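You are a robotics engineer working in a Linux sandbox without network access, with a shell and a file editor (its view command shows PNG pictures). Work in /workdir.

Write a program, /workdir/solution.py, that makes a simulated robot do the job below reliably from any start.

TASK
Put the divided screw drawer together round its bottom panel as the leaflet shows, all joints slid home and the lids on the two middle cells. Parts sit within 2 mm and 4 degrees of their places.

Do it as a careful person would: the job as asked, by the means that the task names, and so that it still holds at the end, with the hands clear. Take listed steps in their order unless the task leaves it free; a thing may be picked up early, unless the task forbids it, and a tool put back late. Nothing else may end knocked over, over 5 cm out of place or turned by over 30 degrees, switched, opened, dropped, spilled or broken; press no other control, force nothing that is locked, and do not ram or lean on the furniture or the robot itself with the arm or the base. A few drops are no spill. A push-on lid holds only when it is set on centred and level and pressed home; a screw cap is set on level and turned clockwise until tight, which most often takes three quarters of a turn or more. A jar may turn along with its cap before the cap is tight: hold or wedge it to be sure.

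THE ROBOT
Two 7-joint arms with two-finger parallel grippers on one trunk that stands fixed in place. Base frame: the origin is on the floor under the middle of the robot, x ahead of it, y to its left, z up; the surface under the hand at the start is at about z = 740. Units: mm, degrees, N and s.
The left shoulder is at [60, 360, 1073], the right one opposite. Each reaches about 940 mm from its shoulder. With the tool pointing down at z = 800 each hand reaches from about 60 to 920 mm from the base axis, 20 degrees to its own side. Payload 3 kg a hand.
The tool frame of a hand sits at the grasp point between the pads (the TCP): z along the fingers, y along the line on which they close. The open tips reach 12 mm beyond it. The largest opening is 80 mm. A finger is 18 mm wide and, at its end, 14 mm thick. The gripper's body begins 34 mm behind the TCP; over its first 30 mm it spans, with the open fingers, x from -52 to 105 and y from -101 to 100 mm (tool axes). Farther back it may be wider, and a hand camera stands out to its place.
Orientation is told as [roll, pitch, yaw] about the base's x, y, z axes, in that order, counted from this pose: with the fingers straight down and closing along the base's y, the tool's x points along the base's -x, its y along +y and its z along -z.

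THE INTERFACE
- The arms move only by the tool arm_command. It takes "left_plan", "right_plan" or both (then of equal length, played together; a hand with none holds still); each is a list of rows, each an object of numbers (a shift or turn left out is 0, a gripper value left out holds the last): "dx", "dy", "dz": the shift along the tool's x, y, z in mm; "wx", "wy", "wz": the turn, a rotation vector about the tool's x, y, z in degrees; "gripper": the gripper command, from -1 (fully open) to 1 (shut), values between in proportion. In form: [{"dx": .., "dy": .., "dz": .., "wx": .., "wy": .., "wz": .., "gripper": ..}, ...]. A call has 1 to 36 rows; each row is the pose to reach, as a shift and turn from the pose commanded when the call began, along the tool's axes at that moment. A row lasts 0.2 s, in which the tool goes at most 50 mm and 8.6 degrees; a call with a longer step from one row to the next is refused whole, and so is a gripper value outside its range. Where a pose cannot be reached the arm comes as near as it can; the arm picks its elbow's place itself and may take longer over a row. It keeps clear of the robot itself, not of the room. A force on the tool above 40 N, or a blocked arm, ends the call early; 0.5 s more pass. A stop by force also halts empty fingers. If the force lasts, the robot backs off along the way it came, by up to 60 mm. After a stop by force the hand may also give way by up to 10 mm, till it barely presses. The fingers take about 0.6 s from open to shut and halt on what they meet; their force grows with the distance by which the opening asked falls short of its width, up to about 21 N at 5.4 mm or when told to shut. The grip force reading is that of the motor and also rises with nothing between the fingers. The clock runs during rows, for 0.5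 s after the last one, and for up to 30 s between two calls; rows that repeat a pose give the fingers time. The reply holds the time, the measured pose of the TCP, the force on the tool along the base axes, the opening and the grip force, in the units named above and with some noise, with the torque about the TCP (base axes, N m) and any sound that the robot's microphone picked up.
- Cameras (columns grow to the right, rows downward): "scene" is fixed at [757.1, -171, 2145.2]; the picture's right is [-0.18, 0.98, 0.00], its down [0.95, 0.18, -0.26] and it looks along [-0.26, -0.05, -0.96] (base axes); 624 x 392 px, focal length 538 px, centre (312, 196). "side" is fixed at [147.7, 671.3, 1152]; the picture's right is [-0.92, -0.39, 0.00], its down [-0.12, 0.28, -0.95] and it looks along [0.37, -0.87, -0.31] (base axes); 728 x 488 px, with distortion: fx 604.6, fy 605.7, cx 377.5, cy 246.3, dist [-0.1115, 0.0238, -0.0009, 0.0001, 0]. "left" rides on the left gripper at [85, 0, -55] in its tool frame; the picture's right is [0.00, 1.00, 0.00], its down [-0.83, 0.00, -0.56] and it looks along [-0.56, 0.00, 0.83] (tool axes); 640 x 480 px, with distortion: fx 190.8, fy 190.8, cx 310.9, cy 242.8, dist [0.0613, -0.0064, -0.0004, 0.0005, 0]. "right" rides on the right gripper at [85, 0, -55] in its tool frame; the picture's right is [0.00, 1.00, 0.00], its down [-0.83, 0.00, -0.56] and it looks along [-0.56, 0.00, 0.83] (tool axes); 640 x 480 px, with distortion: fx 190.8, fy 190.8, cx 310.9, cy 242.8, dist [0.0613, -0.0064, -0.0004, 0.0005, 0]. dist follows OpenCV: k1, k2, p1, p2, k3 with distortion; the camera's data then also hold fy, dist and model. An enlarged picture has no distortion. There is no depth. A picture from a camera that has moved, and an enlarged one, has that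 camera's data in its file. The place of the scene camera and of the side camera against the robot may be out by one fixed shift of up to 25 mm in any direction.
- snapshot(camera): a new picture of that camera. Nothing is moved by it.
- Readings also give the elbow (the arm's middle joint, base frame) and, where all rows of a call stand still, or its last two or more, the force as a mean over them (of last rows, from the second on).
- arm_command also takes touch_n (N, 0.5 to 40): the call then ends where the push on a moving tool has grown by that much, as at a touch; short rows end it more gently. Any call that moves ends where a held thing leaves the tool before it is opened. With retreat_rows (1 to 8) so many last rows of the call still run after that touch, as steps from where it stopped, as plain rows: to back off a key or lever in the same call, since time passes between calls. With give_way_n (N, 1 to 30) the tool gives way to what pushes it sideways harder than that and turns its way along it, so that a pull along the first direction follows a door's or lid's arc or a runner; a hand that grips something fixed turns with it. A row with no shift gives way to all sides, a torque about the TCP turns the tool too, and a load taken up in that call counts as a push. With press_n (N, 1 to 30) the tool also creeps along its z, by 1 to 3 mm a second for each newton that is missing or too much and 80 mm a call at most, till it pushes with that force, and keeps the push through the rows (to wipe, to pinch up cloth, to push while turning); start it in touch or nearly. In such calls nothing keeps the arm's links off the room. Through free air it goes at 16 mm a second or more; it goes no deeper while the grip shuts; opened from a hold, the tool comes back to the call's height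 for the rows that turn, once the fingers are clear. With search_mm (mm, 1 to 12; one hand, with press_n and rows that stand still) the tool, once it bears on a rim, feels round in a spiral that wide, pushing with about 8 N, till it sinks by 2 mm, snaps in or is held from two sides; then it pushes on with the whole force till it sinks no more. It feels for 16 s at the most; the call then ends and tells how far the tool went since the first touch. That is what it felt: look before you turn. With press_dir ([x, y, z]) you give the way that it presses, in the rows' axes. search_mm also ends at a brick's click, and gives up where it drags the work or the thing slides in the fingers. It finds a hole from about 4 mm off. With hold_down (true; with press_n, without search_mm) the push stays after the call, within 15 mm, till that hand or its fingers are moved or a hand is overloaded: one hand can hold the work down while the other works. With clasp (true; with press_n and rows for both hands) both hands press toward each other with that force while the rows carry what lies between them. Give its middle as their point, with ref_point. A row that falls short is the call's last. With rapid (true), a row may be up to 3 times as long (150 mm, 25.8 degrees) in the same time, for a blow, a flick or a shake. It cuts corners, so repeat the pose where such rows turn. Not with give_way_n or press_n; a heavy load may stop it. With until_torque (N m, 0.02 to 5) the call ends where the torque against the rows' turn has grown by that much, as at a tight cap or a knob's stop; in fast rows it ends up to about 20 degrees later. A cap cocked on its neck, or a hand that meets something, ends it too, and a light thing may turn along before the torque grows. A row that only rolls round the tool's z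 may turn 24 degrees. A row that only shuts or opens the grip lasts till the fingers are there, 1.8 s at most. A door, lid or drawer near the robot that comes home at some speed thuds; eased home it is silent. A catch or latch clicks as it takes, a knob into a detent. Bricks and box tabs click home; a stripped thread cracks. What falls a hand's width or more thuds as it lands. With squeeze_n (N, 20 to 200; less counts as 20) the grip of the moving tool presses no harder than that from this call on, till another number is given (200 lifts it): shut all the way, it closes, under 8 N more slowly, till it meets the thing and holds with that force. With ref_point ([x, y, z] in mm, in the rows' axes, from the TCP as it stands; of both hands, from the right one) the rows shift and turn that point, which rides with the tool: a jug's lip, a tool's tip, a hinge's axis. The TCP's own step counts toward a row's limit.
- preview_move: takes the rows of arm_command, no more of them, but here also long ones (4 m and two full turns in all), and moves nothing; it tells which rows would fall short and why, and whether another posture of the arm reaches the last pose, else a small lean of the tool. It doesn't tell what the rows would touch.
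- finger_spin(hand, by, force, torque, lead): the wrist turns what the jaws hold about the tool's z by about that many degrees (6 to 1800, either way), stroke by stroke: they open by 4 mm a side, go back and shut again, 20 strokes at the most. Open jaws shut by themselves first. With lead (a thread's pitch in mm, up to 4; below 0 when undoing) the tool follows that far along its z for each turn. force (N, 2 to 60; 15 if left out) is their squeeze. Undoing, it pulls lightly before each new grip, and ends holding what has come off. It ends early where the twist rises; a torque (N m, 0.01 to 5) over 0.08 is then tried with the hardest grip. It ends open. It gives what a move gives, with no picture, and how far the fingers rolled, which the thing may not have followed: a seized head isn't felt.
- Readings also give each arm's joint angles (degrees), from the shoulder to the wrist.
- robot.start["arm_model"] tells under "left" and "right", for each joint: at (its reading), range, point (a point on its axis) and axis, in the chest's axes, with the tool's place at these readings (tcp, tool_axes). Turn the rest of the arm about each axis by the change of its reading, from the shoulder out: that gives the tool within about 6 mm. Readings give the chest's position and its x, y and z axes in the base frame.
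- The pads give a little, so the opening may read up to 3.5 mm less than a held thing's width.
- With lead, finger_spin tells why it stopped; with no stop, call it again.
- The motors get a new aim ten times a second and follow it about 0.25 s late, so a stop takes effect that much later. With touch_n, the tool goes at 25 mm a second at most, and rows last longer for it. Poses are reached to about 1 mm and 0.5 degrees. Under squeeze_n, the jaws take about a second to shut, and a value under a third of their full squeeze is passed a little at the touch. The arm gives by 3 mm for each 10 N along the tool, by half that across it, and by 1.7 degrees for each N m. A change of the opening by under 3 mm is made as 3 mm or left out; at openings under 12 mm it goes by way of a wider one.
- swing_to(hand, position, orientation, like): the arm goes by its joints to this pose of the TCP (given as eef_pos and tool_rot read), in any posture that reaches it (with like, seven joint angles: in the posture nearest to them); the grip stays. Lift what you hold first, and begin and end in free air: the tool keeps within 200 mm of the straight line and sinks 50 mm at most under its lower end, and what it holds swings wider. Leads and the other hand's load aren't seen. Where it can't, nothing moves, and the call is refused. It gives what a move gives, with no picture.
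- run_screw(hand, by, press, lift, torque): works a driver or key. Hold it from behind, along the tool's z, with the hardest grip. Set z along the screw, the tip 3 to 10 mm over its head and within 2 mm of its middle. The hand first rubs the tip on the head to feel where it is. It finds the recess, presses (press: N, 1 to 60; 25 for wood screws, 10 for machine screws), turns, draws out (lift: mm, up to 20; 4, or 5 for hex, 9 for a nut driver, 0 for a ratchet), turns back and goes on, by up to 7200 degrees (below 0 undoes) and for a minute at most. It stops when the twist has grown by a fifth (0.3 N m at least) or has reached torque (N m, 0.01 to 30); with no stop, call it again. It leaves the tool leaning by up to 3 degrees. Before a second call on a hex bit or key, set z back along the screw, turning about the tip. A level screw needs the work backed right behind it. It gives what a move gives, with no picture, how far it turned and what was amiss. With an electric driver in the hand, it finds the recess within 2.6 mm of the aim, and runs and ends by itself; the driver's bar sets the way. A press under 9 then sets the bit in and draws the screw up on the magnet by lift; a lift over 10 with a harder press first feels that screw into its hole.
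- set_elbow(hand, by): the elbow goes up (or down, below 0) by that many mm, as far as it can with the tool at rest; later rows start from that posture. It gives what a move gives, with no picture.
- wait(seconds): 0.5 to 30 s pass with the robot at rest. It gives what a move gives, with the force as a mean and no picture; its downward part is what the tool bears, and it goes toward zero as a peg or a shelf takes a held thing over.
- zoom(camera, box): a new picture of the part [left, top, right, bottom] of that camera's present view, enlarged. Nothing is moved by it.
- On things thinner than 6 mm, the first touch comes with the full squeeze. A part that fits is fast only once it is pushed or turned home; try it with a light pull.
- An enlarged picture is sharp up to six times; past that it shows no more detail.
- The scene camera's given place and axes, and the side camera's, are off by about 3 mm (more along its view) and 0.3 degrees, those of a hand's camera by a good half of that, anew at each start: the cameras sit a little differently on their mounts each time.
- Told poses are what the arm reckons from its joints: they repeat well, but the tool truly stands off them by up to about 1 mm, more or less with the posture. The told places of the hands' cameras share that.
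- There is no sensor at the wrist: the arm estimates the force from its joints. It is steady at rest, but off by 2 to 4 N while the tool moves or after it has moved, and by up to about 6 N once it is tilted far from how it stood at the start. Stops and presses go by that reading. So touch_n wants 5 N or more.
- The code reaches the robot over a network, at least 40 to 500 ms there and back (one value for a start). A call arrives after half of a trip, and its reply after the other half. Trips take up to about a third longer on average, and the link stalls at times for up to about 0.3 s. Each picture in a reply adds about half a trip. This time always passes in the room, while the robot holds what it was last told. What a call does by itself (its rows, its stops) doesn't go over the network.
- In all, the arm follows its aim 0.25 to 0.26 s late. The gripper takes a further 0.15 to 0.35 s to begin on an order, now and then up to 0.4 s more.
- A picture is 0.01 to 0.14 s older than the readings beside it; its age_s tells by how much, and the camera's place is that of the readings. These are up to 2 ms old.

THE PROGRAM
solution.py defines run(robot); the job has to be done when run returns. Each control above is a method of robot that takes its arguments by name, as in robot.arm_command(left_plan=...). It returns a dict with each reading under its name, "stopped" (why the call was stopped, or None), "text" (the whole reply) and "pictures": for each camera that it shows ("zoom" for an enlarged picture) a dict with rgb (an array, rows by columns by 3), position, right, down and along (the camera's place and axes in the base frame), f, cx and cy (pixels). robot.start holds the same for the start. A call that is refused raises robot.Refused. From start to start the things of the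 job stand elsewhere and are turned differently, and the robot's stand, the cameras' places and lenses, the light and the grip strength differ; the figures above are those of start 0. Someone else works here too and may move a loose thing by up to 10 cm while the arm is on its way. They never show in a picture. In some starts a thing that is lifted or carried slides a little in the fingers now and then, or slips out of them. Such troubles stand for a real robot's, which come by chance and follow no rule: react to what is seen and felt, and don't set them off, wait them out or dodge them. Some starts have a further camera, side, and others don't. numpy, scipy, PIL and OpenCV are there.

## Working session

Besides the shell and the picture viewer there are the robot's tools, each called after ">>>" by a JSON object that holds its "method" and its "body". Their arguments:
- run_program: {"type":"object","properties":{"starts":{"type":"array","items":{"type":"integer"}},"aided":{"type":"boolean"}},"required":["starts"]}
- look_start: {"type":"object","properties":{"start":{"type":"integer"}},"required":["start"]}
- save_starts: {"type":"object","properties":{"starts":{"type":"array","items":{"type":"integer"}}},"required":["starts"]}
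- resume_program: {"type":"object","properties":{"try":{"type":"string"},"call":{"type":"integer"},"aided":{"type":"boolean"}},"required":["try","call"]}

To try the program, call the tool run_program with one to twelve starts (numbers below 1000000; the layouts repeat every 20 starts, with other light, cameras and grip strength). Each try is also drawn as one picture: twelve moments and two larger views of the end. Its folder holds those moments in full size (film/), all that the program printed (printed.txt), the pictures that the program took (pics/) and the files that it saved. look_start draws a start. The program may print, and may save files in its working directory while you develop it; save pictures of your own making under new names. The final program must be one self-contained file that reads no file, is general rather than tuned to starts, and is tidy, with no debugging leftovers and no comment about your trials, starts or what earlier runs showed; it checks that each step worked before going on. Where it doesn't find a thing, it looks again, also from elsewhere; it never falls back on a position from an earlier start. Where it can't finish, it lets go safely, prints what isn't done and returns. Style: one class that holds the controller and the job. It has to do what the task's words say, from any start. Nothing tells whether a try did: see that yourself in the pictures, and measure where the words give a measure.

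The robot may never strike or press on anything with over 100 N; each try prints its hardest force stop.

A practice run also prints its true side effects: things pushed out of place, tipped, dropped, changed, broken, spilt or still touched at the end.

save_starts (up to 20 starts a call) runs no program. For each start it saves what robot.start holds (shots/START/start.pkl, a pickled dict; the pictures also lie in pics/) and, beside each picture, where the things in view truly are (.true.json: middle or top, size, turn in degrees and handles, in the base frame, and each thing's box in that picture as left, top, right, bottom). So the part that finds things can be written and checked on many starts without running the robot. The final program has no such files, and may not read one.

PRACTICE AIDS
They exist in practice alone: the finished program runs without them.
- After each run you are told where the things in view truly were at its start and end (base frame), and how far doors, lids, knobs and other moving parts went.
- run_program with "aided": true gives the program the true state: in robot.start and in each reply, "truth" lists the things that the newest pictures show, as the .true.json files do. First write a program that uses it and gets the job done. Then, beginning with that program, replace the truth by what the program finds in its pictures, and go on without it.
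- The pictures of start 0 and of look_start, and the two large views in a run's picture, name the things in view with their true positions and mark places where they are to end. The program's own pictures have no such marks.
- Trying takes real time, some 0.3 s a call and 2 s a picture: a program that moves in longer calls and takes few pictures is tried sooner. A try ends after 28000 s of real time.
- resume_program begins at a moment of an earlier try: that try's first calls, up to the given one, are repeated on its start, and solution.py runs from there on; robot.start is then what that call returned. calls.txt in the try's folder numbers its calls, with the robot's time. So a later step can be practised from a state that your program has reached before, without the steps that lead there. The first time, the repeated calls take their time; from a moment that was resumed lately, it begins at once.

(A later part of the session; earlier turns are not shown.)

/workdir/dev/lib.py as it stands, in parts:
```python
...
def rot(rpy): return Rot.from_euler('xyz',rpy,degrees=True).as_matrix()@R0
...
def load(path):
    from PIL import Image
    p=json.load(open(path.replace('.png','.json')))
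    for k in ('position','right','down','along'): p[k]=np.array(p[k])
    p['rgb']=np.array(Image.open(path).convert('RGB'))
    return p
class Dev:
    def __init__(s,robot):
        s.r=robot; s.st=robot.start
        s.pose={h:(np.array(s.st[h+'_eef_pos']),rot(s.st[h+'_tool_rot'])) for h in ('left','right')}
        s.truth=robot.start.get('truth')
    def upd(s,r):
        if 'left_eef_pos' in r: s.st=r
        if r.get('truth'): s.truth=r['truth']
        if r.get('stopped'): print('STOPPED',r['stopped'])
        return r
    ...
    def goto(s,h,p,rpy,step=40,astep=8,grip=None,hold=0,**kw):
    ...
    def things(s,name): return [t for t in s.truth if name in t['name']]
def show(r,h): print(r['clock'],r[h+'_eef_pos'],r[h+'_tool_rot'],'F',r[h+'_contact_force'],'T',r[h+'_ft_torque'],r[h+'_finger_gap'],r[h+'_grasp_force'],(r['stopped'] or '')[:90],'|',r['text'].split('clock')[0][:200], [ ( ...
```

>>> {"method": "run_program", "body": {"starts": [0]}}

```text
start 0: the program ran to its end; ended at 368 s after 442 calls; force stops 0; side effects: none; picture: runs/008_start0/film.png
truly, at the start (base frame, mm): drawer bottom panel middle [503.0, -127.0, 743.0], turned 172.0 degrees; walnut drawer front middle [558.0, -474.0, 784.0], turned -106.0 degrees; drawer back middle [614.0, -490.0, 784.0], turned 74.0 degrees; dovetailed drawer side middle [499.0, 104.0, 784.0], turned 109.0 degrees; long divider middle [447.0, -443.0, 771.0], turned -106.0 degrees; walnut cell lid middle [317.0, -98.0, 752.0], turned 159.0 degrees; dovetailed drawer side middle [554.0, 123.0, 784.0], turned 109.0 degrees; long divider middle [502.0, -459.0, 771.0], turned -106.0 degrees; walnut cell lid middle [347.0, -522.0, 752.0], turned 3.0 degrees; short divider middle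 [334.0, 48.0, 771.0], turned -71.0 degrees; short divider middle [389.0, 67.0, 771.0], turned -71.0 degrees; short divider middle [444.0, 86.0, 771.0], turned -71.0 degrees; screw drawer leaflet middle [800.0, -253.0, 873.0], turned -91.0 degrees; five-slot stand middle [444.0, 86.0, 752.0], turned -71.0 degrees; four-slot stand middle [530.0, -466.0, 752.0], turned -106.0 degrees
truly, at the end (base frame, mm): drawer bottom panel middle [503.0, -127.0, 743.0], turned 172.0 degrees; walnut drawer front middle [558.0, -474.0, 784.0], turned -106.0 degrees; drawer back middle [614.0, -490.0, 784.0], turned 74.0 degrees; dovetailed drawer side middle [499.0, 104.0, 784.0], turned 109.0 degrees; long divider middle [447.0, -443.0, 771.0], turned -106.0 degrees; walnut cell lid middle [317.0, -98.0, 752.0], turned 159.0 degrees; dovetailed drawer side middle [554.0, 123.0, 784.0], turned 109.0 degrees; long divider middle [502.0, -459.0, 771.0], turned -106.0 degrees; walnut cell lid middle [347.0, -522.0, 752.0], turned 3.0 degrees; short divider middle [334.0, 48.0, 771.0], turned -71.0 degrees; short divider middle [389.0, 67.0, 771.0], turned -71.0 degrees; short divider middle [444.0, 86.0, 771.0], turned -71.0 degrees; hold-down arm middle [414.0, 598.0, 768.0], turned -90.0 degrees; hold-down arm middle [342.0, 598.0, 768.0], turned -90.0 degrees; clamp board middle [450.0, 605.0, 747.0], turned -90.0 degrees; stop block middle [486.0, 635.0, 760.0], turned -90.0 degrees
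```

```bash
cd /workdir; python3 -c "import matplotlib; print(matplotlib.__version__)"; cat > dev/plot.py <<'EOF'
import numpy as np, cv2
COL=[(0,0,220),(0,160,0),(220,0,0),(0,160,220),(200,0,200),(160,160,0),(0,0,0)]
def plot(series,w=640,h=300,title='',ylim=None,dots=True):
    im=np.full((h,w,3),255,np.uint8)
    series=[(np.arange(len(s)),np.array(s)) if not isinstance(s,tuple) else s for s in series]
    xs=np.concatenate([s[0] for s in series]); ys=np.concatenate([s[1] for s in series])
    x0,x1=xs.min(),xs.max(); y0,y1=ylim or (ys.min()-.05,ys.max()+.05)
    f=lambda x,y: np.c_[40+(x-x0)/(x1-x0+1e-9)*(w-50),h-10-(y-y0)/(y1-y0)*(h-30)].round().astype(np.int32)
    st=10**np.floor(np.log10((y1-y0)/2)); st*=(1 if (y1-y0)/st<8 else 2 if (y1-y0)/st<14 else 5)
    for y in np.arange(np.ceil(y0/st)*st,y1,st):
        v=f(np.array([x0]),np.array([y]))[0,1]; cv2.line(im,(40,v),(w,v),(220,220,220)); cv2.putText(im,'%.3g'%round(y,6),(0,v),0,.35,(0,0,0))
    for i,(x,y) in enumerate(series):
        P=f(x,y); cv2.polylines(im,[P],False,COL[i%7],1,cv2.LINE_AA)
        if dots:
            for p in P: cv2.circle(im,tuple(p.tolist()),2,COL[i%7],-1)
    cv2.putText(im,title,(50,14),0,.5,(0,0,0)); return im
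def grid(ims,cols,out):
    while len(ims)%cols: ims.append(np.full_like(ims[0],255))
    cv2.imwrite(out,np.vstack([np.hstack(ims[i:i+cols]) for i in range(0,len(ims),cols)]))
EOF
cd dev; python3 -c "
from lib import *; from plot import *
L=pickle.load(open('../runs/008_start0/log.pkl','rb')); ims=[]
c0=np.array([520,-130,900.]);Rr=rot([0,0,-30])
def loc(v): return np.r_[Rr.T@(v[:3]-c0),Rot.from_matrix(Rr.T@rot(v[3:])).as_rotvec(degrees=True)]
for ax in range(9):
    l=[e for e in L if e['tag']==ax]
    C=np.array([loc(e['cmd']) for e in l]); M=np.array([loc(e['meas']) for e in l]); Q=np.array([e['q'] for e in l])
    if ax>5: M=M-C; C=C*0
    ims.append(plot([M[:,0],M[:,1],M[:,2]]+([C[:,ax]] if ax<3 else []),title='ax%d pos'%ax,h=220))
    ims.append(plot([M[:,3],M[:,4],M[:,5]]+([C[:,ax]] if 2<ax<6 else []),title='rot',h=220))
    ims.append(plot(list((Q-Q[0]).T),title='q',h=220))
grid(ims,3,'../pics/a.png')
"
```

```text
Traceback (most recent call last):
  File "<string>", line 1, in <module>
    import matplotlib; print(matplotlib.__version__)
    ^^^^^^^^^^^^^^^^^
ModuleNotFoundError: No module named 'matplotlib'
```

View /workdir/pics/a.png

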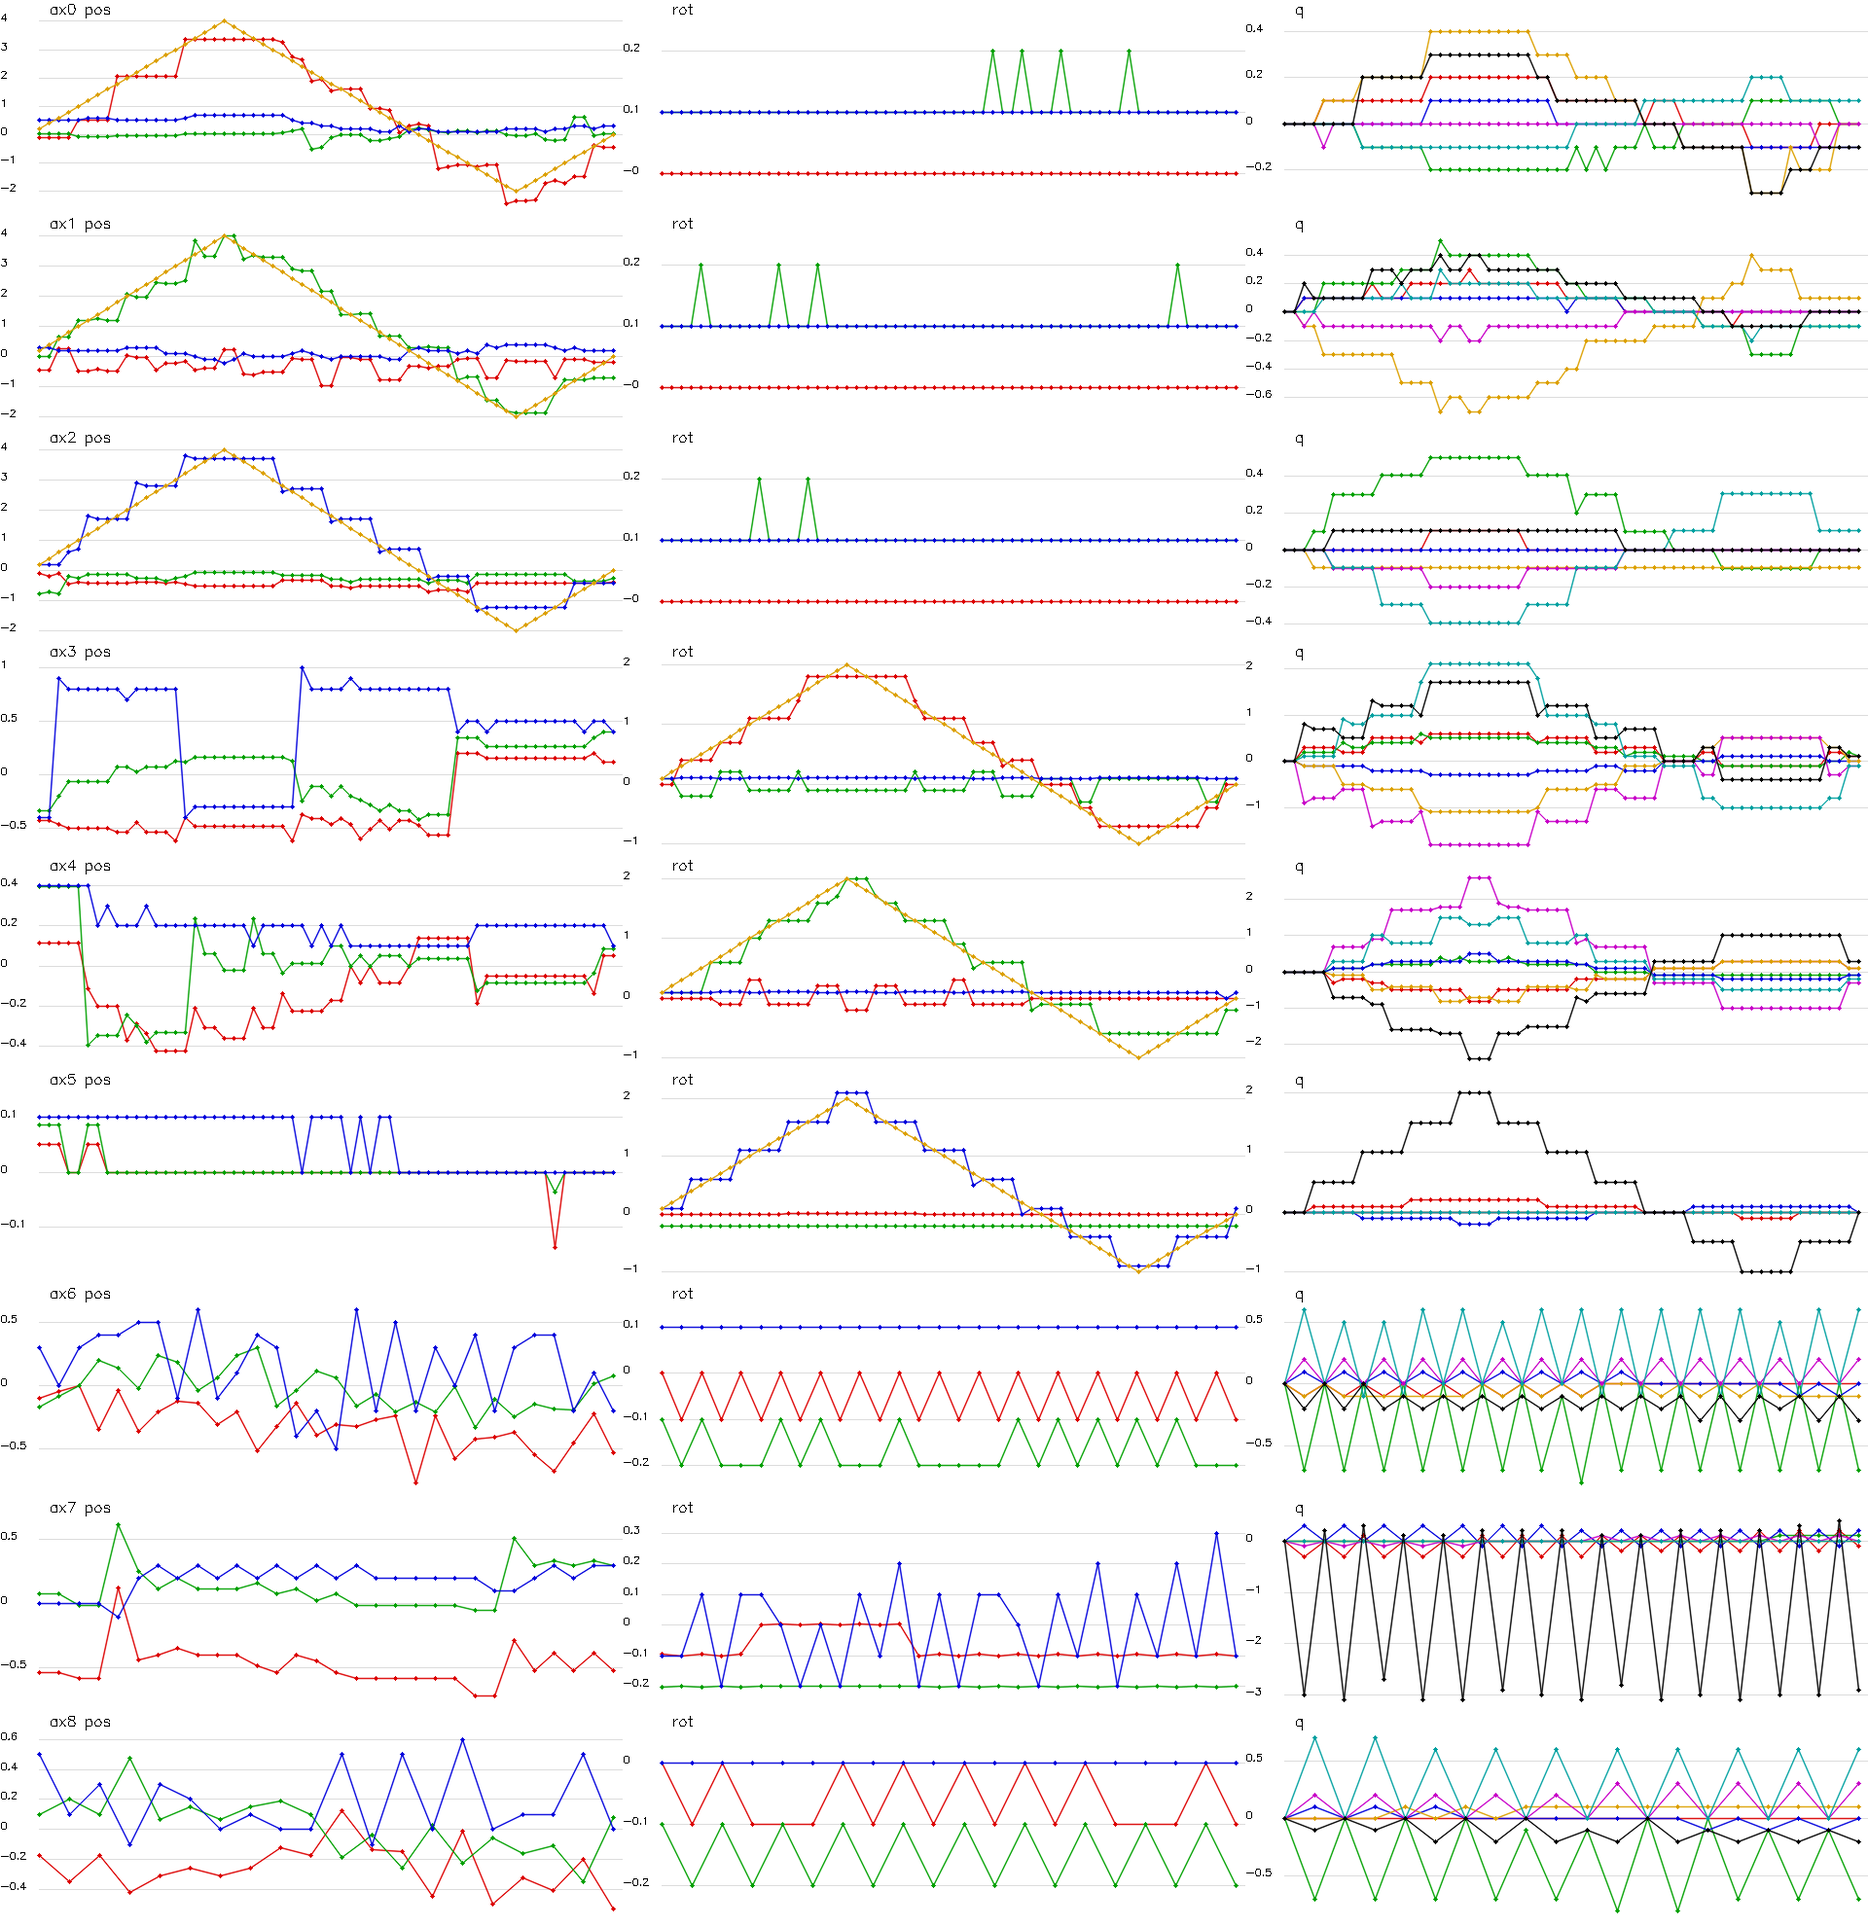

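```bash
cd /workdir; cat > solution.py <<'EOF'
import sys,time; sys.path.insert(0,'/workdir/dev')
from lib import *
def run(robot):
    d=Dev(robot)
    park={'left':[330,520,1050],'right':[330,-560,1050]}
    for h in park: d.goto(h,park[h],[0,0,0])
    d.upd(robot.snapshot(camera='scene')); T=list(d.truth)
    def diff(tag,cam='scene'):
        d.upd(robot.snapshot(camera=cam))
        for t in d.truth:
            same=[u for u in T if u['name']==t['name']]
            if same and min(np.linalg.norm(np.subtract(u['centre'],t['centre'])) for u in same)>2.5: print('  DIFF',tag,t['name'],t['centre'],t['yaw'],t['tilt'],t['foot_top_z'])
    pan=[t for t in T if 'panel' in t['name']][0]
    for name,i,h in (('drawer front',0,'right'),('drawer side',0,'left'),('drawer side',1,'left'),('drawer back',0,'right'),('short div',0,'left'),('short div',1,'left'),('long div',0,'right'),('lid',0,'right'),('lid',1,'right')):
        L=[t for t in T if name in t['name']]
        if len(L)<=i: continue
        t=L[i]; c=np.array(t['centre']); top=t['foot_top_z'][1]
        yaw=(t['yaw']+180)%180-180 if name!='lid' else 0
        g=np.r_[c[:2],top-(10 if 'drawer' in name else 0 if 'short' in name or name=='lid' else 4)]
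        print('==',name,i,c)
        def go(tag,*a,**k):
            r=d.goto(h,*a,**k)
            if r['stopped'] or not r['text'].startswith('clock'): print(tag,end=' '); show(r,h); print(r['text'])
            return r
        go('pre',np.r_[g[:2],930],[0,0,yaw],grip=0)
        diff('pre',h)
        go('down',g,[0,0,yaw],grip=0,step=25)
        r=go('close',g,[0,0,yaw],grip=1); print('gap',r[h+'_finger_gap'],r[h+'_grasp_force'])
        go('lift',np.r_[g[:2],930],[0,0,yaw],step=20)
        P=np.array([480,-80,930.])
        r=go('carry',P,[0,0,yaw+40],step=30,hold=1); 
        d.upd(robot.snapshot(camera=h))
        u=sorted([u for u in d.truth if u['name']==t['name']],key=lambda u:-u['centre'][2])
        if u: print('held',np.round(np.array(u[0]['centre'])-r[h+'_eef_pos']-(c-g),1),(u[0]['yaw']-t['yaw']-40+180)%360-180,u[0]['tilt'],r[h+'_finger_gap'])
        go('back',np.r_[g[:2],930],[0,0,yaw],step=30)
        go('put',g+[0,0,25],[0,0,yaw],step=20)
        go('put',g,[0,0,yaw],step=5,touch_n=8)
        go('open',d.pose[h][0],[0,0,yaw],grip=0)
        go('up',np.r_[g[:2],930],[0,0,yaw])
        go('park',park[h],[0,0,0])
        diff('after'); T=[min([u for u in d.truth if u['name']==t['name']] or [t],key=lambda u:np.linalg.norm(np.subtract(u['centre'],t['centre']))) for t in T]
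EOF
```

```text
(no output)
```

>>> {"method": "run_program", "body": {"starts": [20,21,22,23,24,25,26,27,28,29,30,31], "aided": true}}

```text
start 20: the program ran to its end; ended at 240 s after 129 calls; force stops 0; side effects: none; picture: runs/009_start20/film.png
truly, at the start (base frame, mm): drawer bottom panel middle [503.0, -127.0, 743.0], turned 172.0 degrees; walnut drawer front middle [558.0, -474.0, 784.0], turned -106.0 degrees; drawer back middle [614.0, -490.0, 784.0], turned 74.0 degrees; dovetailed drawer side middle [499.0, 104.0, 784.0], turned 109.0 degrees; long divider middle [447.0, -443.0, 771.0], turned -106.0 degrees; walnut cell lid middle [317.0, -98.0, 752.0], turned 159.0 degrees; dovetailed drawer side middle [554.0, 123.0, 784.0], turned 109.0 degrees; long divider middle [502.0, -459.0, 771.0], turned -106.0 degrees; walnut cell lid middle [347.0, -522.0, 752.0], turned 3.0 degrees; short divider middle [334.0, 48.0, 771.0], turned -71.0 degrees; short divider middle [389.0, 67.0, 771.0], turned -71.0 degrees; short divider middle [444.0, 86.0, 771.0], turned -71.0 degrees; screw drawer leaflet middle [800.0, -253.0, 873.0], turned -91.0 degrees; five-slot stand middle [444.0, 86.0, 752.0], turned -71.0 degrees; four-slot stand middle [530.0, -466.0, 752.0], turned -106.0 degrees; backer insert middle [558.0, 605.0, 760.0], turned -86.0 degrees
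truly, at the end (base frame, mm): drawer bottom panel middle [503.0, -127.0, 743.0], turned 172.0 degrees; walnut drawer front middle [559.0, -475.0, 784.0], turned -106.0 degrees; drawer back middle [626.0, -493.0, 786.0], turned 74.0 degrees; dovetailed drawer side middle [499.0, 105.0, 784.0], turned 109.0 degrees; long divider middle [457.0, -118.0, 749.0], turned -69.0 degrees; walnut cell lid middle [317.0, -98.0, 752.0], turned 159.0 degrees; dovetailed drawer side middle [552.0, 123.0, 784.0], turned 109.0 degrees; long divider middle [502.0, -459.0, 771.0], turned -106.0 degrees; walnut cell lid middle [347.0, -522.0, 752.0], turned 7.0 degrees; short divider middle [335.0, 47.0, 771.0], turned -71.0 degrees; short divider middle [389.0, 67.0, 771.0], turned -71.0 degrees; short divider middle [444.0, 86.0, 771.0], turned -71.0 degrees; hold-down arm middle [342.0, 598.0, 768.0], turned -90.0 degrees; hold-down arm middle [414.0, 598.0, 768.0], turned -90.0 degrees; clamp board middle [450.0, 605.0, 747.0], turned -90.0 degrees; stop block middle [486.0, 635.0, 760.0], turned -90.0 degrees
207.3
left_eef_pos: [331.9, 520.3, 1048.9]
left_tool_rot: [-0.2, 0.2, -0.1]
left_contact_force: [0.2, 0.0, 1.6]
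left_ft_torque: [0.09, 0.05, -0.06]
left_finger_gap: 40.1
left_grasp_force: 0.1
left_joint angles: [-21.4, -42.3, -8.8, 159.8, -6.6, 62.6, -25.0]
left_elbow: [-87.1, 316.0, 1361.9]
right_eef_pos: [317.4, -98.2, 765.3]
right_tool_rot: [0.0, 0.0, 0.1]
right_contact_force: [-1.1, 0.1, 1.1]
right_ft_torque: [0.19, -0.06, 0.1]
right_finger_gap: 11.9
right_grasp_force: 44.9
right_joint angles: [23.6, 18.7, 12.8, 156.7, -38.9, 6.4, 74.3]
right_elbow: [214.9, -271.9, 1347.0]
right joints allow a turn about the tool's z of: [120.0, -310.0]
chest position: [-0.1, -0.1, 1073.0]
chest axes: [[1.0, 0.0, 0.0], [0.0, 1.0, 0.0], [0.0, 0.0, 1.0]]
stopped in row 5 (right hand): the force on the tool changed by as much as was asked; the commanded pose now lies on the row's line, as far along as the tool got
  DIFF after long divider [457.0, -118.0, 749.0] -69.0 90 [746.0, 752.0]
== lid 1 [ 347. -522.  752.]
  DIFF pre long divider [457.0, -118.0, 749.0] -69.0 90 [746.0, 752.0]
gap 11.9 44.8
held [0.2 0.3 0.1] 2.0 0 12.2
STOPPED stopped in row 5 (right hand): the force on the tool changed by as much as was asked; the commanded pose now lies on the row's line, as far along as the tool got
put 234.8 [346.5, -521.7, 770.7] [0.2, 0.0, 0.0] F [-2.0, -0.7, 2.6] T [0.27, -0.16, 0.13] 11.9 44.5 stopped in row 5 (right hand): the force on the tool changed by as much as was asked; the  |  []
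clock: 234.8
left_eef_pos: [331.8, 520.4, 1049.0]
left_tool_rot: [-0.2, 0.2, -0.1]
left_contact_force: [-1.0, 0.0, 0.8]
left_ft_torque: [0.1, -0.07, 0.03]
left_finger_gap: 40.1
left_grasp_force: 0.0
left_joint angles: [-21.4, -42.3, -8.8, 159.8, -6.6, 62.6, -25.0]
left_elbow: [-86.9, 316.1, 1361.8]
right_eef_pos: [346.5, -521.7, 770.7]
right_tool_rot: [0.2, 0.0, 0.0]
right_contact_force: [-2.0, -0.7, 2.6]
right_ft_torque: [0.27, -0.16, 0.13]
right_finger_gap: 11.9
right_grasp_force: 44.5
right_joint angles: [-20.2, 14.0, -2.4, 164.7, 26.5, 1.6, -49.0]
right_elbow: [206.2, -416.9, 1360.0]
right joints allow a turn about the tool's z of: [200.0, -230.0]
chest position: [-0.2, -0.1, 1073.0]
chest axes: [[1.0, 0.0, 0.0001], [0.0, 1.0, 0.0], [-0.0001, 0.0, 1.0]]
stopped in row 5 (right hand): the force on the tool changed by as much as was asked; the commanded pose now lies on the row's line, as far along as the tool got
  DIFF after long divider [457.0, -118.0, 749.0] -69.0 90 [746.0, 752.0]

start 21: the program ran to its end; ended at 264 s after 129 calls; force stops 0; side effects: none; picture: runs/009_start21/film.png
truly, at the start (base frame, mm): drawer bottom panel middle [577.0, -205.0, 743.0], turned 127.0 degrees; walnut drawer front middle [561.0, -596.0, 784.0], turned -102.0 degrees; drawer back middle [618.0, -608.0, 784.0], turned 78.0 degrees; dovetailed drawer side middle [528.0, 80.0, 784.0], turned 89.0 degrees; long divider middle [448.0, -571.0, 771.0], turned -102.0 degrees; walnut cell lid middle [376.0, -195.0, 752.0], turned 13.0 degrees; dovetailed drawer side middle [586.0, 79.0, 784.0], turned 89.0 degrees; long divider middle [505.0, -584.0, 771.0], turned -102.0 degrees; walnut cell lid middle [456.0, -392.0, 752.0], turned -35.0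 degrees; short divider middle [354.0, 82.0, 771.0], turned -91.0 degrees; short divider middle [412.0, 81.0, 771.0], turned -91.0 degrees; short divider middle [470.0, 80.0, 771.0], turned -91.0 degrees; five-slot stand middle [470.0, 80.0, 752.0], turned -91.0 degrees; four-slot stand middle [533.0, -590.0, 752.0], turned -102.0 degrees; screw drawer leaflet middle [866.0, -161.0, 873.0], turned -93.0 degrees; backer insert middle [608.0, 605.0, 760.0], turned -86.0 degrees
truly, at the end (base frame, mm): drawer bottom panel middle [577.0, -205.0, 743.0], turned 127.0 degrees; walnut drawer front middle [561.0, -595.0, 784.0], turned -102.0 degrees; drawer back middle [617.0, -608.0, 784.0], turned 78.0 degrees; dovetailed drawer side middle [526.0, 79.0, 784.0], turned 89.0 degrees; long divider middle [447.0, -571.0, 771.0], turned -102.0 degrees; walnut cell lid middle [377.0, -195.0, 752.0], turned 13.0 degrees; dovetailed drawer side middle [586.0, 78.0, 784.0], turned 89.0 degrees; long divider middle [504.0, -583.0, 771.0], turned -102.0 degrees; walnut cell lid middle [456.0, -392.0, 752.0], turned -35.0 degrees; short divider middle [354.0, 81.0, 771.0], turned -91.0 degrees; short divider middle [412.0, 81.0, 771.0], turned -91.0 degrees; short divider middle [470.0, 80.0, 771.0], turned -91.0 degrees; hold-down arm middle [392.0, 599.0, 768.0], turned -90.0 degrees; hold-down arm middle [464.0, 599.0, 768.0], turned -90.0 degrees; clamp board middle [500.0, 605.0, 747.0], turned -90.0 degrees; four-slot stand middle [532.0, -589.0, 752.0], turned -102.0 degrees
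.0, 257.1, 1327.9]
right_eef_pos: [329.6, -559.6, 1050.5]
right_tool_rot: [-0.2, 0.2, 0.0]
right_contact_force: [-0.4, 1.1, -0.6]
right_ft_torque: [-0.16, -0.11, 0.23]
right_finger_gap: 39.9
right_grasp_force: 0.1
right_joint angles: [-18.7, -39.2, -17.0, 156.6, -12.3, 61.9, -26.1]
right_elbow: [-79.0, -339.0, 1368.0]
left joints allow a turn about the tool's z of: [190.0, -220.0]
chest position: [0.0, 0.0, 1073.1]
chest axes: [[1.0, 0.0, 0.0], [0.0, 1.0, 0.0], [0.0, 0.0, 1.0]]
stopped in row 5 (left hand): the force on the tool changed by as much as was asked; the commanded pose now lies on the row's line, as far along as the tool got
== drawer side 1 [586.  79. 784.]
gap 11.9 27.1
held [ 0.1  0.  -0.1] 0.0 0 11.9
== drawer back 0 [ 618. -608.  784.]
gap 15.7 28.1
held [-0.4  1.   0.3] 0.0 0 15.7
STOPPED stopped in row 5 (right hand): the force on the tool changed by as much as was asked; the commanded pose now lies on the row's line, as far along as the tool got
put 116.1 [616.7, -608.0, 819.2] [-0.3, -0.4, -102.0] F [2.1, -1.6, -2.9] T [0.02, 0.18, -0.18] 15.7 27.7 stopped in row 5 (right hand): the force on the tool changed by as much as was asked; the  |  []
clock: 116.1
left_eef_pos: [331.3, 520.3, 1050.5]
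left_tool_rot: [0.0, 0.1, 0.2]
left_contact_force: [0.5, 0.5, -0.4]
left_ft_torque: [-0.05, -0.06, -0.05]
left_finger_gap: 39.9
left_grasp_force: 0.1
left_joint angles: [-11.9, -44.1, -17.9, 159.4, -13.8, 64.0, -18.5]
left_elbow: [-104.7, 351.1, 1354.9]
right_eef_pos: [616.7, -608.0, 819.2]
right_tool_rot: [-0.3, -0.4, -102.0]
right_contact_force: [2.1, -1.6, -2.9]
right_ft_torque: [0.02, 0.18, -0.18]
right_finger_gap: 15.7
right_grasp_force: 27.7
right_joint angles: [-16.6, 32.3, -7.3, 113.6, 6.0, 34.7, 74.2]
right_elbow: [285.0, -437.8, 1296.2]
right joints allow a turn about the tool's z of: [70.0, -320.0]
chest position: [0.1, -0.1, 1073.1]
chest axes: [[1.0, 0.0, 0.0], [0.0, 1.0, 0.0001], [0.0, -0.0001, 1.0]]
stopped in row 5 (right hand): the force on the tool changed by as much as was asked; the commanded pose now lies on the row's line, as far along as the tool got
== short div 0 [354.  82. 771.]
gap 5.2 27.7
held [-0.6 -0.9  0. ] 0.0 1 5.2
== short div 1 [412.  81. 771.]
gap 5.2 27.8
held [-0.5 -0.4 -0.1] 0.0 1 5.2
== long div 0 [ 447. -571.  771.]
gap 5.2 28.0
held [-0.1  0.6  0.8] 0.0 0 5.2
== lid 0 [ 376. -195.  752.]
gap 12.6 27.7
held [0.2 0.8 0. ] 0.0 0 12.6
== lid 1 [ 456. -392.  752.]
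gap 12.2 28.3
held [ 0.2 -0.5  0.5] 0.0 0 12.2

start 22: the program ran to its end; ended at 226 s after 129 calls; force stops 0; side effects: none; picture: runs/009_start22/film.png
truly, at the start (base frame, mm): drawer bottom panel middle [545.0, -296.0, 743.0], turned -161.0 degrees; walnut drawer front middle [489.0, -483.0, 784.0], turned -87.0 degrees; drawer back middle [547.0, -480.0, 784.0], turned 93.0 degrees; dovetailed drawer side middle [579.0, 124.0, 784.0], turned 76.0 degrees; long divider middle [373.0, -489.0, 771.0], turned -87.0 degrees; walnut cell lid middle [606.0, -124.0, 752.0], turned -74.0 degrees; dovetailed drawer side middle [635.0, 111.0, 784.0], turned 76.0 degrees; long divider middle [431.0, -486.0, 771.0], turned -87.0 degrees; walnut cell lid middle [291.0, -531.0, 752.0], turned -124.0 degrees; short divider middle [410.0, 165.0, 771.0], turned -104.0 degrees; short divider middle [466.0, 151.0, 771.0], turned -104.0 degrees; short divider middle [523.0, 138.0, 771.0], turned -104.0 degrees; five-slot stand middle [523.0, 138.0, 752.0], turned -104.0 degrees; screw drawer leaflet middle [812.0, -146.0, 873.0], turned -93.0 degrees; four-slot stand middle [460.0, -484.0, 752.0], turned -87.0 degrees
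truly, at the end (base frame, mm): drawer bottom panel middle [545.0, -296.0, 743.0], turned -161.0 degrees; walnut drawer front middle [477.0, -484.0, 786.0], turned -87.0 degrees; drawer back middle [546.0, -480.0, 784.0], turned 93.0 degrees; dovetailed drawer side middle [579.0, 124.0, 784.0], turned 76.0 degrees; long divider middle [373.0, -489.0, 771.0], turned -87.0 degrees; walnut cell lid middle [606.0, -124.0, 752.0], turned -74.0 degrees; dovetailed drawer side middle [635.0, 111.0, 784.0], turned 76.0 degrees; long divider middle [431.0, -486.0, 771.0], turned -87.0 degrees; walnut cell lid middle [291.0, -531.0, 752.0], turned -124.0 degrees; short divider middle [410.0, 165.0, 771.0], turned -104.0 degrees; short divider middle [466.0, 151.0, 771.0], turned -104.0 degrees; short divider middle [522.0, 138.0, 771.0], turned -104.0 degrees; hold-down arm middle [342.0, 649.0, 768.0], turned -90.0 degrees; hold-down arm middle [414.0, 649.0, 768.0], turned -90.0 degrees; clamp board middle [450.0, 655.0, 747.0], turned -90.0 degrees; stop block middle [486.0, 685.0, 760.0], turned -90.0 degrees
, -0.18, 0.0]
right_finger_gap: 16.0
right_grasp_force: 44.2
right_joint angles: [-15.5, 12.2, -0.5, 147.5, 0.4, 20.2, 70.4]
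right_elbow: [202.2, -400.0, 1364.0]
right joints allow a turn about the tool's z of: [90.0, -320.0]
chest position: [-0.1, -0.1, 1073.0]
chest axes: [[1.0, 0.0, 0.0], [0.0, 1.0, 0.0001], [0.0, -0.0001, 1.0]]
stopped in row 4 (right hand): the force on the tool changed by as much as was asked; the commanded pose now lies on the row's line, as far along as the tool got
  DIFF after walnut drawer front [477.0, -484.0, 786.0] -87.0 31 [751.0, 821.0]
== drawer side 0 [579. 124. 784.]
gap 11.8 44.0
held [ 0.1  0.4 -0.5] 0.0 0 11.8
== drawer side 1 [635. 111. 784.]
gap 11.8 43.7
held [0.2 0.5 0.4] 0.0 0 11.8
== drawer back 0 [ 547. -480.  784.]
gap 16.0 44.0
held [ 0.1 -0.6  0.9] 0.0 0 16.0
== short div 0 [410. 165. 771.]
gap 5.0 44.0
held [0.3 0.3 0.2] 0.0 0 5.0
== short div 1 [466. 151. 771.]
gap 5.0 45.0
held [0.2 0.8 0.3] 0.0 1 5.0
== long div 0 [ 373. -489.  771.]
gap 5.2 44.0
held [ 0.7 -1.5  0.5] 0.0 0 5.2
STOPPED stopped in row 5 (right hand): the force on the tool changed by as much as was asked; the commanded pose now lies on the row's line, as far along as the tool got
put 169.9 [373.5, -488.2, 790.0] [-0.1, 0.1, -87.2] F [-0.5, -0.7, 0.7] T [-0.05, -0.21, -0.05] 5.2 43.4 stopped in row 5 (right hand): the force on the tool changed by as much as was asked; the  |  []
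clock: 169.9
left_eef_pos: [329.6, 519.7, 1050.1]
left_tool_rot: [0.1, -0.1, 0.1]
left_contact_force: [0.6, -0.2, -0.7]
left_ft_torque: [-0.04, 0.26, -0.02]
left_finger_gap: 40.0
left_grasp_force: 0.2
left_joint angles: [-1.1, -47.8, -27.9, 159.3, -22.3, 66.5, -11.4]
left_elbow: [-126.1, 395.0, 1339.0]
right_eef_pos: [373.5, -488.2, 790.0]
right_tool_rot: [-0.1, 0.1, -87.2]
right_contact_force: [-0.5, -0.7, 0.7]
right_ft_torque: [-0.05, -0.21, -0.05]
right_finger_gap: 5.2
right_grasp_force: 43.4
right_joint angles: [-24.5, 9.2, 1.6, 165.3, -2.5, 5.6, 66.8]
right_elbow: [180.8, -413.0, 1372.0]
right joints allow a turn about the tool's z of: [100.0, -320.0]
chest position: [-0.1, -0.1, 1073.0]
chest axes: [[1.0, 0.0, 0.0], [0.0, 1.0, 0.0], [0.0, 0.0, 1.0]]
stopped in row 5 (right hand): the force on the tool changed by as much as was asked; the commanded pose now lies on the row's line, as far along as the tool got
== lid 0 [ 606. -124.  752.]
gap 12.2 43.7
held [0.3 0.  0.5] 0.0 0 12.2
== lid 1 [ 291. -531.  752.]
gap 0.0 33.1
held [ 127.   -44.9 -210.2] 10.0 0 0.0

start 23: the program ran to its end; ended at 265 s after 129 calls; force stops 0; side effects: none; picture: runs/009_start23/film.png
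truly, at the start (base frame, mm): drawer bottom panel middle [765.0, -146.0, 743.0], turned -172.0 degrees; walnut drawer front middle [731.0, -525.0, 784.0], turned -86.0 degrees; drawer back middle [789.0, -522.0, 784.0], turned 94.0 degrees; dovetailed drawer side middle [723.0, 101.0, 784.0], turned 85.0 degrees; long divider middle [615.0, -533.0, 771.0], turned -86.0 degrees; walnut cell lid middle [583.0, -129.0, 752.0], turned 4.0 degrees; dovetailed drawer side middle [781.0, 95.0, 784.0], turned 85.0 degrees; long divider middle [673.0, -529.0, 771.0], turned -86.0 degrees; walnut cell lid middle [639.0, -336.0, 752.0], turned -123.0 degrees; short divider middle [550.0, 117.0, 771.0], turned -95.0 degrees; short divider middle [608.0, 111.0, 771.0], turned -95.0 degrees; short divider middle [665.0, 106.0, 771.0], turned -95.0 degrees; five-slot stand middle [665.0, 106.0, 752.0], turned -95.0 degrees; hold-down arm middle [592.0, 649.0, 768.0], turned -90.0 degrees; hold-down arm middle [664.0, 649.0, 768.0], turned -90.0 degrees; clamp board middle [700.0, 655.0, 747.0], turned -90.0 degrees
truly, at the end (base frame, mm): drawer bottom panel middle [765.0, -146.0, 743.0], turned -172.0 degrees; walnut drawer front middle [730.0, -525.0, 784.0], turned -86.0 degrees; drawer back middle [788.0, -522.0, 784.0], turned 94.0 degrees; dovetailed drawer side middle [722.0, 101.0, 784.0], turned 85.0 degrees; long divider middle [615.0, -534.0, 771.0], turned -86.0 degrees; walnut cell lid middle [585.0, -56.0, 752.0], turned -2.0 degrees; dovetailed drawer side middle [781.0, 98.0, 784.0], turned 85.0 degrees; long divider middle [673.0, -529.0, 771.0], turned -86.0 degrees; walnut cell lid middle [639.0, -334.0, 752.0], turned -117.0 degrees; short divider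 middle [549.0, 117.0, 771.0], turned -96.0 degrees; short divider middle [607.0, 111.0, 771.0], turned -95.0 degrees; short divider middle [665.0, 106.0, 771.0], turned -95.0 degrees; hold-down arm middle [592.0, 649.0, 768.0], turned -90.0 degrees
PED stopped in row 4 (right hand): the held thing left the tool; the commanded pose is now the measured one
put 252.4 [639.6, -335.1, 861.8] [0.3, -0.4, -0.1] F [1.3, 1.0, 0.6] T [-0.01, 0.08, 0.05] 0.0 18.0 stopped in row 4 (right hand): the held thing left the tool; the commanded pose is now the |  [('heard', 'thud')]
clock: 252.4
left_eef_pos: [328.0, 519.1, 1049.4]
left_tool_rot: [0.1, -0.3, 0.0]
left_contact_force: [-0.5, 0.2, -0.9]
left_ft_torque: [-0.02, -0.02, -0.23]
left_finger_gap: 40.0
left_grasp_force: 0.0
left_joint angles: [-14.7, -44.6, -15.4, 160.3, -12.0, 63.4, -20.5]
left_elbow: [-104.9, 338.9, 1353.9]
right_eef_pos: [639.6, -335.1, 861.8]
right_tool_rot: [0.3, -0.4, -0.1]
right_contact_force: [1.3, 1.0, 0.6]
right_ft_torque: [-0.01, 0.08, 0.05]
right_finger_gap: 0.0
right_grasp_force: 18.0
right_joint angles: [15.8, 23.7, -13.3, 121.1, 9.6, 35.8, -4.1]
right_elbow: [257.9, -323.8, 1330.0]
right joints allow a turn about the tool's z of: [150.0, -250.0]
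chest position: [-0.3, 0.1, 1073.1]
chest axes: [[1.0, 0.0, 0.0002], [0.0, 1.0, 0.0], [-0.0002, 0.0, 1.0]]
heard: thud
stopped in row 4 (right hand): the held thing left the tool; the commanded pose is now the measured one
STOPPED stopped in row 19 (right hand): the force on the tool changed by as much as was asked; the commanded pose now lies on the row's line, as far along as the tool got
put 257.1 [639.5, -336.1, 777.2] [-0.1, 0.0, -0.1] F [0.5, 0.0, 2.5] T [0.18, 0.15, 0.03] 0.0 18.0 stopped in row 19 (right hand): the force on the tool changed by as much as was asked; the |  []
clock: 257.1
left_eef_pos: [328.2, 519.0, 1049.4]
left_tool_rot: [0.1, -0.2, 0.0]
left_contact_force: [-0.2, 0.0, -0.4]
left_ft_torque: [0.11, 0.0, -0.19]
left_finger_gap: 40.0
left_grasp_force: 0.1
left_joint angles: [-14.7, -44.6, -15.4, 160.3, -12.0, 63.4, -20.5]
left_elbow: [-104.9, 338.9, 1353.9]
right_eef_pos: [639.5, -336.1, 777.2]
right_tool_rot: [-0.1, 0.0, -0.1]
right_contact_force: [0.5, 0.0, 2.5]
right_ft_torque: [0.18, 0.15, 0.03]
right_finger_gap: 0.0
right_grasp_force: 18.0
right_joint angles: [13.5, 34.5, -10.3, 119.0, 12.5, 27.5, -6.0]
right_elbow: [302.9, -316.8, 1287.1]
right joints allow a turn about the tool's z of: [150.0, -250.0]
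chest position: [-0.1, 0.1, 1073.1]
chest axes: [[1.0, 0.0, 0.0], [0.0, 1.0, 0.0], [0.0, 0.0, 1.0]]
stopped in row 19 (right hand): the force on the tool changed by as much as was asked; the commanded pose now lies on the row's line, as far along as the tool got

start 24: the program ran to its end; ended at 224 s after 129 calls; force stops 0; side effects: none; picture: runs/009_start24/film.png
truly, at the start (base frame, mm): drawer bottom panel middle [501.0, -179.0, 743.0], turned 12.0 degrees; walnut drawer front middle [536.0, -536.0, 784.0], turned -59.0 degrees; drawer back middle [585.0, -507.0, 784.0], turned 121.0 degrees; dovetailed drawer side middle [599.0, 91.0, 784.0], turned 95.0 degrees; long divider middle [436.0, -596.0, 771.0], turned -59.0 degrees; walnut cell lid middle [306.0, -291.0, 752.0], turned -140.0 degrees; dovetailed drawer side middle [657.0, 95.0, 784.0], turned 95.0 degrees; long divider middle [486.0, -566.0, 771.0], turned -59.0 degrees; walnut cell lid middle [291.0, -456.0, 752.0], turned -119.0 degrees; short divider middle [426.0, 77.0, 771.0], turned -85.0 degrees; short divider middle [484.0, 81.0, 771.0], turned -85.0 degrees; short divider middle [541.0, 86.0, 771.0], turned -85.0 degrees; five-slot stand middle [541.0, 86.0, 752.0], turned -85.0 degrees; screw drawer leaflet middle [814.0, -318.0, 873.0], turned -86.0 degrees; four-slot stand middle [511.0, -551.0, 752.0], turned -59.0 degrees
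truly, at the end (base frame, mm): drawer bottom panel middle [501.0, -179.0, 743.0], turned 12.0 degrees; walnut drawer front middle [535.0, -536.0, 784.0], turned -59.0 degrees; drawer back middle [585.0, -507.0, 784.0], turned 121.0 degrees; dovetailed drawer side middle [599.0, 89.0, 784.0], turned 95.0 degrees; long divider middle [436.0, -595.0, 771.0], turned -59.0 degrees; walnut cell lid middle [306.0, -291.0, 752.0], turned -140.0 degrees; dovetailed drawer side middle [657.0, 96.0, 784.0], turned 95.0 degrees; long divider middle [486.0, -566.0, 771.0], turned -59.0 degrees; walnut cell lid middle [291.0, -456.0, 752.0], turned -119.0 degrees; short divider middle [426.0, 77.0, 771.0], turned -85.0 degrees; short divider middle [484.0, 81.0, 771.0], turned -85.0 degrees; short divider middle [541.0, 86.0, 771.0], turned -85.0 degrees; hold-down arm middle [342.0, 599.0, 768.0], turned -90.0 degrees; hold-down arm middle [414.0, 599.0, 768.0], turned -90.0 degrees; clamp board middle [450.0, 605.0, 747.0], turned -90.0 degrees; stop block middle [486.0, 635.0, 760.0], turned -90.0 degrees
9, 259.1, 1300.9]
right_eef_pos: [330.0, -558.9, 1049.5]
right_tool_rot: [-0.1, -0.1, -0.1]
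right_contact_force: [0.2, -0.3, -0.2]
right_ft_torque: [-0.17, -0.04, 0.04]
right_finger_gap: 40.0
right_grasp_force: 0.1
right_joint angles: [-14.4, -40.2, -21.1, 156.8, -15.3, 62.2, -23.5]
right_elbow: [-88.1, -352.9, 1364.0]
left joints allow a turn about the tool's z of: [180.0, -210.0]
chest position: [0.3, 0.0, 1073.0]
chest axes: [[1.0, 0.0, 0.0], [0.0, 1.0, 0.0], [0.0, 0.0, 1.0]]
stopped in row 5 (left hand): the force on the tool changed by as much as was asked; the commanded pose now lies on the row's line, as far along as the tool got
== drawer side 1 [657.  95. 784.]
gap 11.8 35.6
held [0.4 0.6 0.5] 0.0 0 11.8
STOPPED stopped in row 5 (left hand): the force on the tool changed by as much as was asked; the commanded pose now lies on the row's line, as far along as the tool got
put 72.1 [657.2, 95.1, 819.2] [0.0, 0.0, -84.9] F [0.1, 0.0, -0.9] T [-0.04, -0.13, -0.13] 11.8 35.8 stopped in row 5 (left hand): the force on the tool changed by as much as was asked; the c |  []
clock: 72.1
left_eef_pos: [657.2, 95.1, 819.2]
left_tool_rot: [0.0, 0.0, -84.9]
left_contact_force: [0.1, 0.0, -0.9]
left_ft_torque: [-0.04, -0.13, -0.13]
left_finger_gap: 11.8
left_grasp_force: 35.8
left_joint angles: [22.3, 37.8, 1.8, 103.1, -1.7, 39.0, -59.9]
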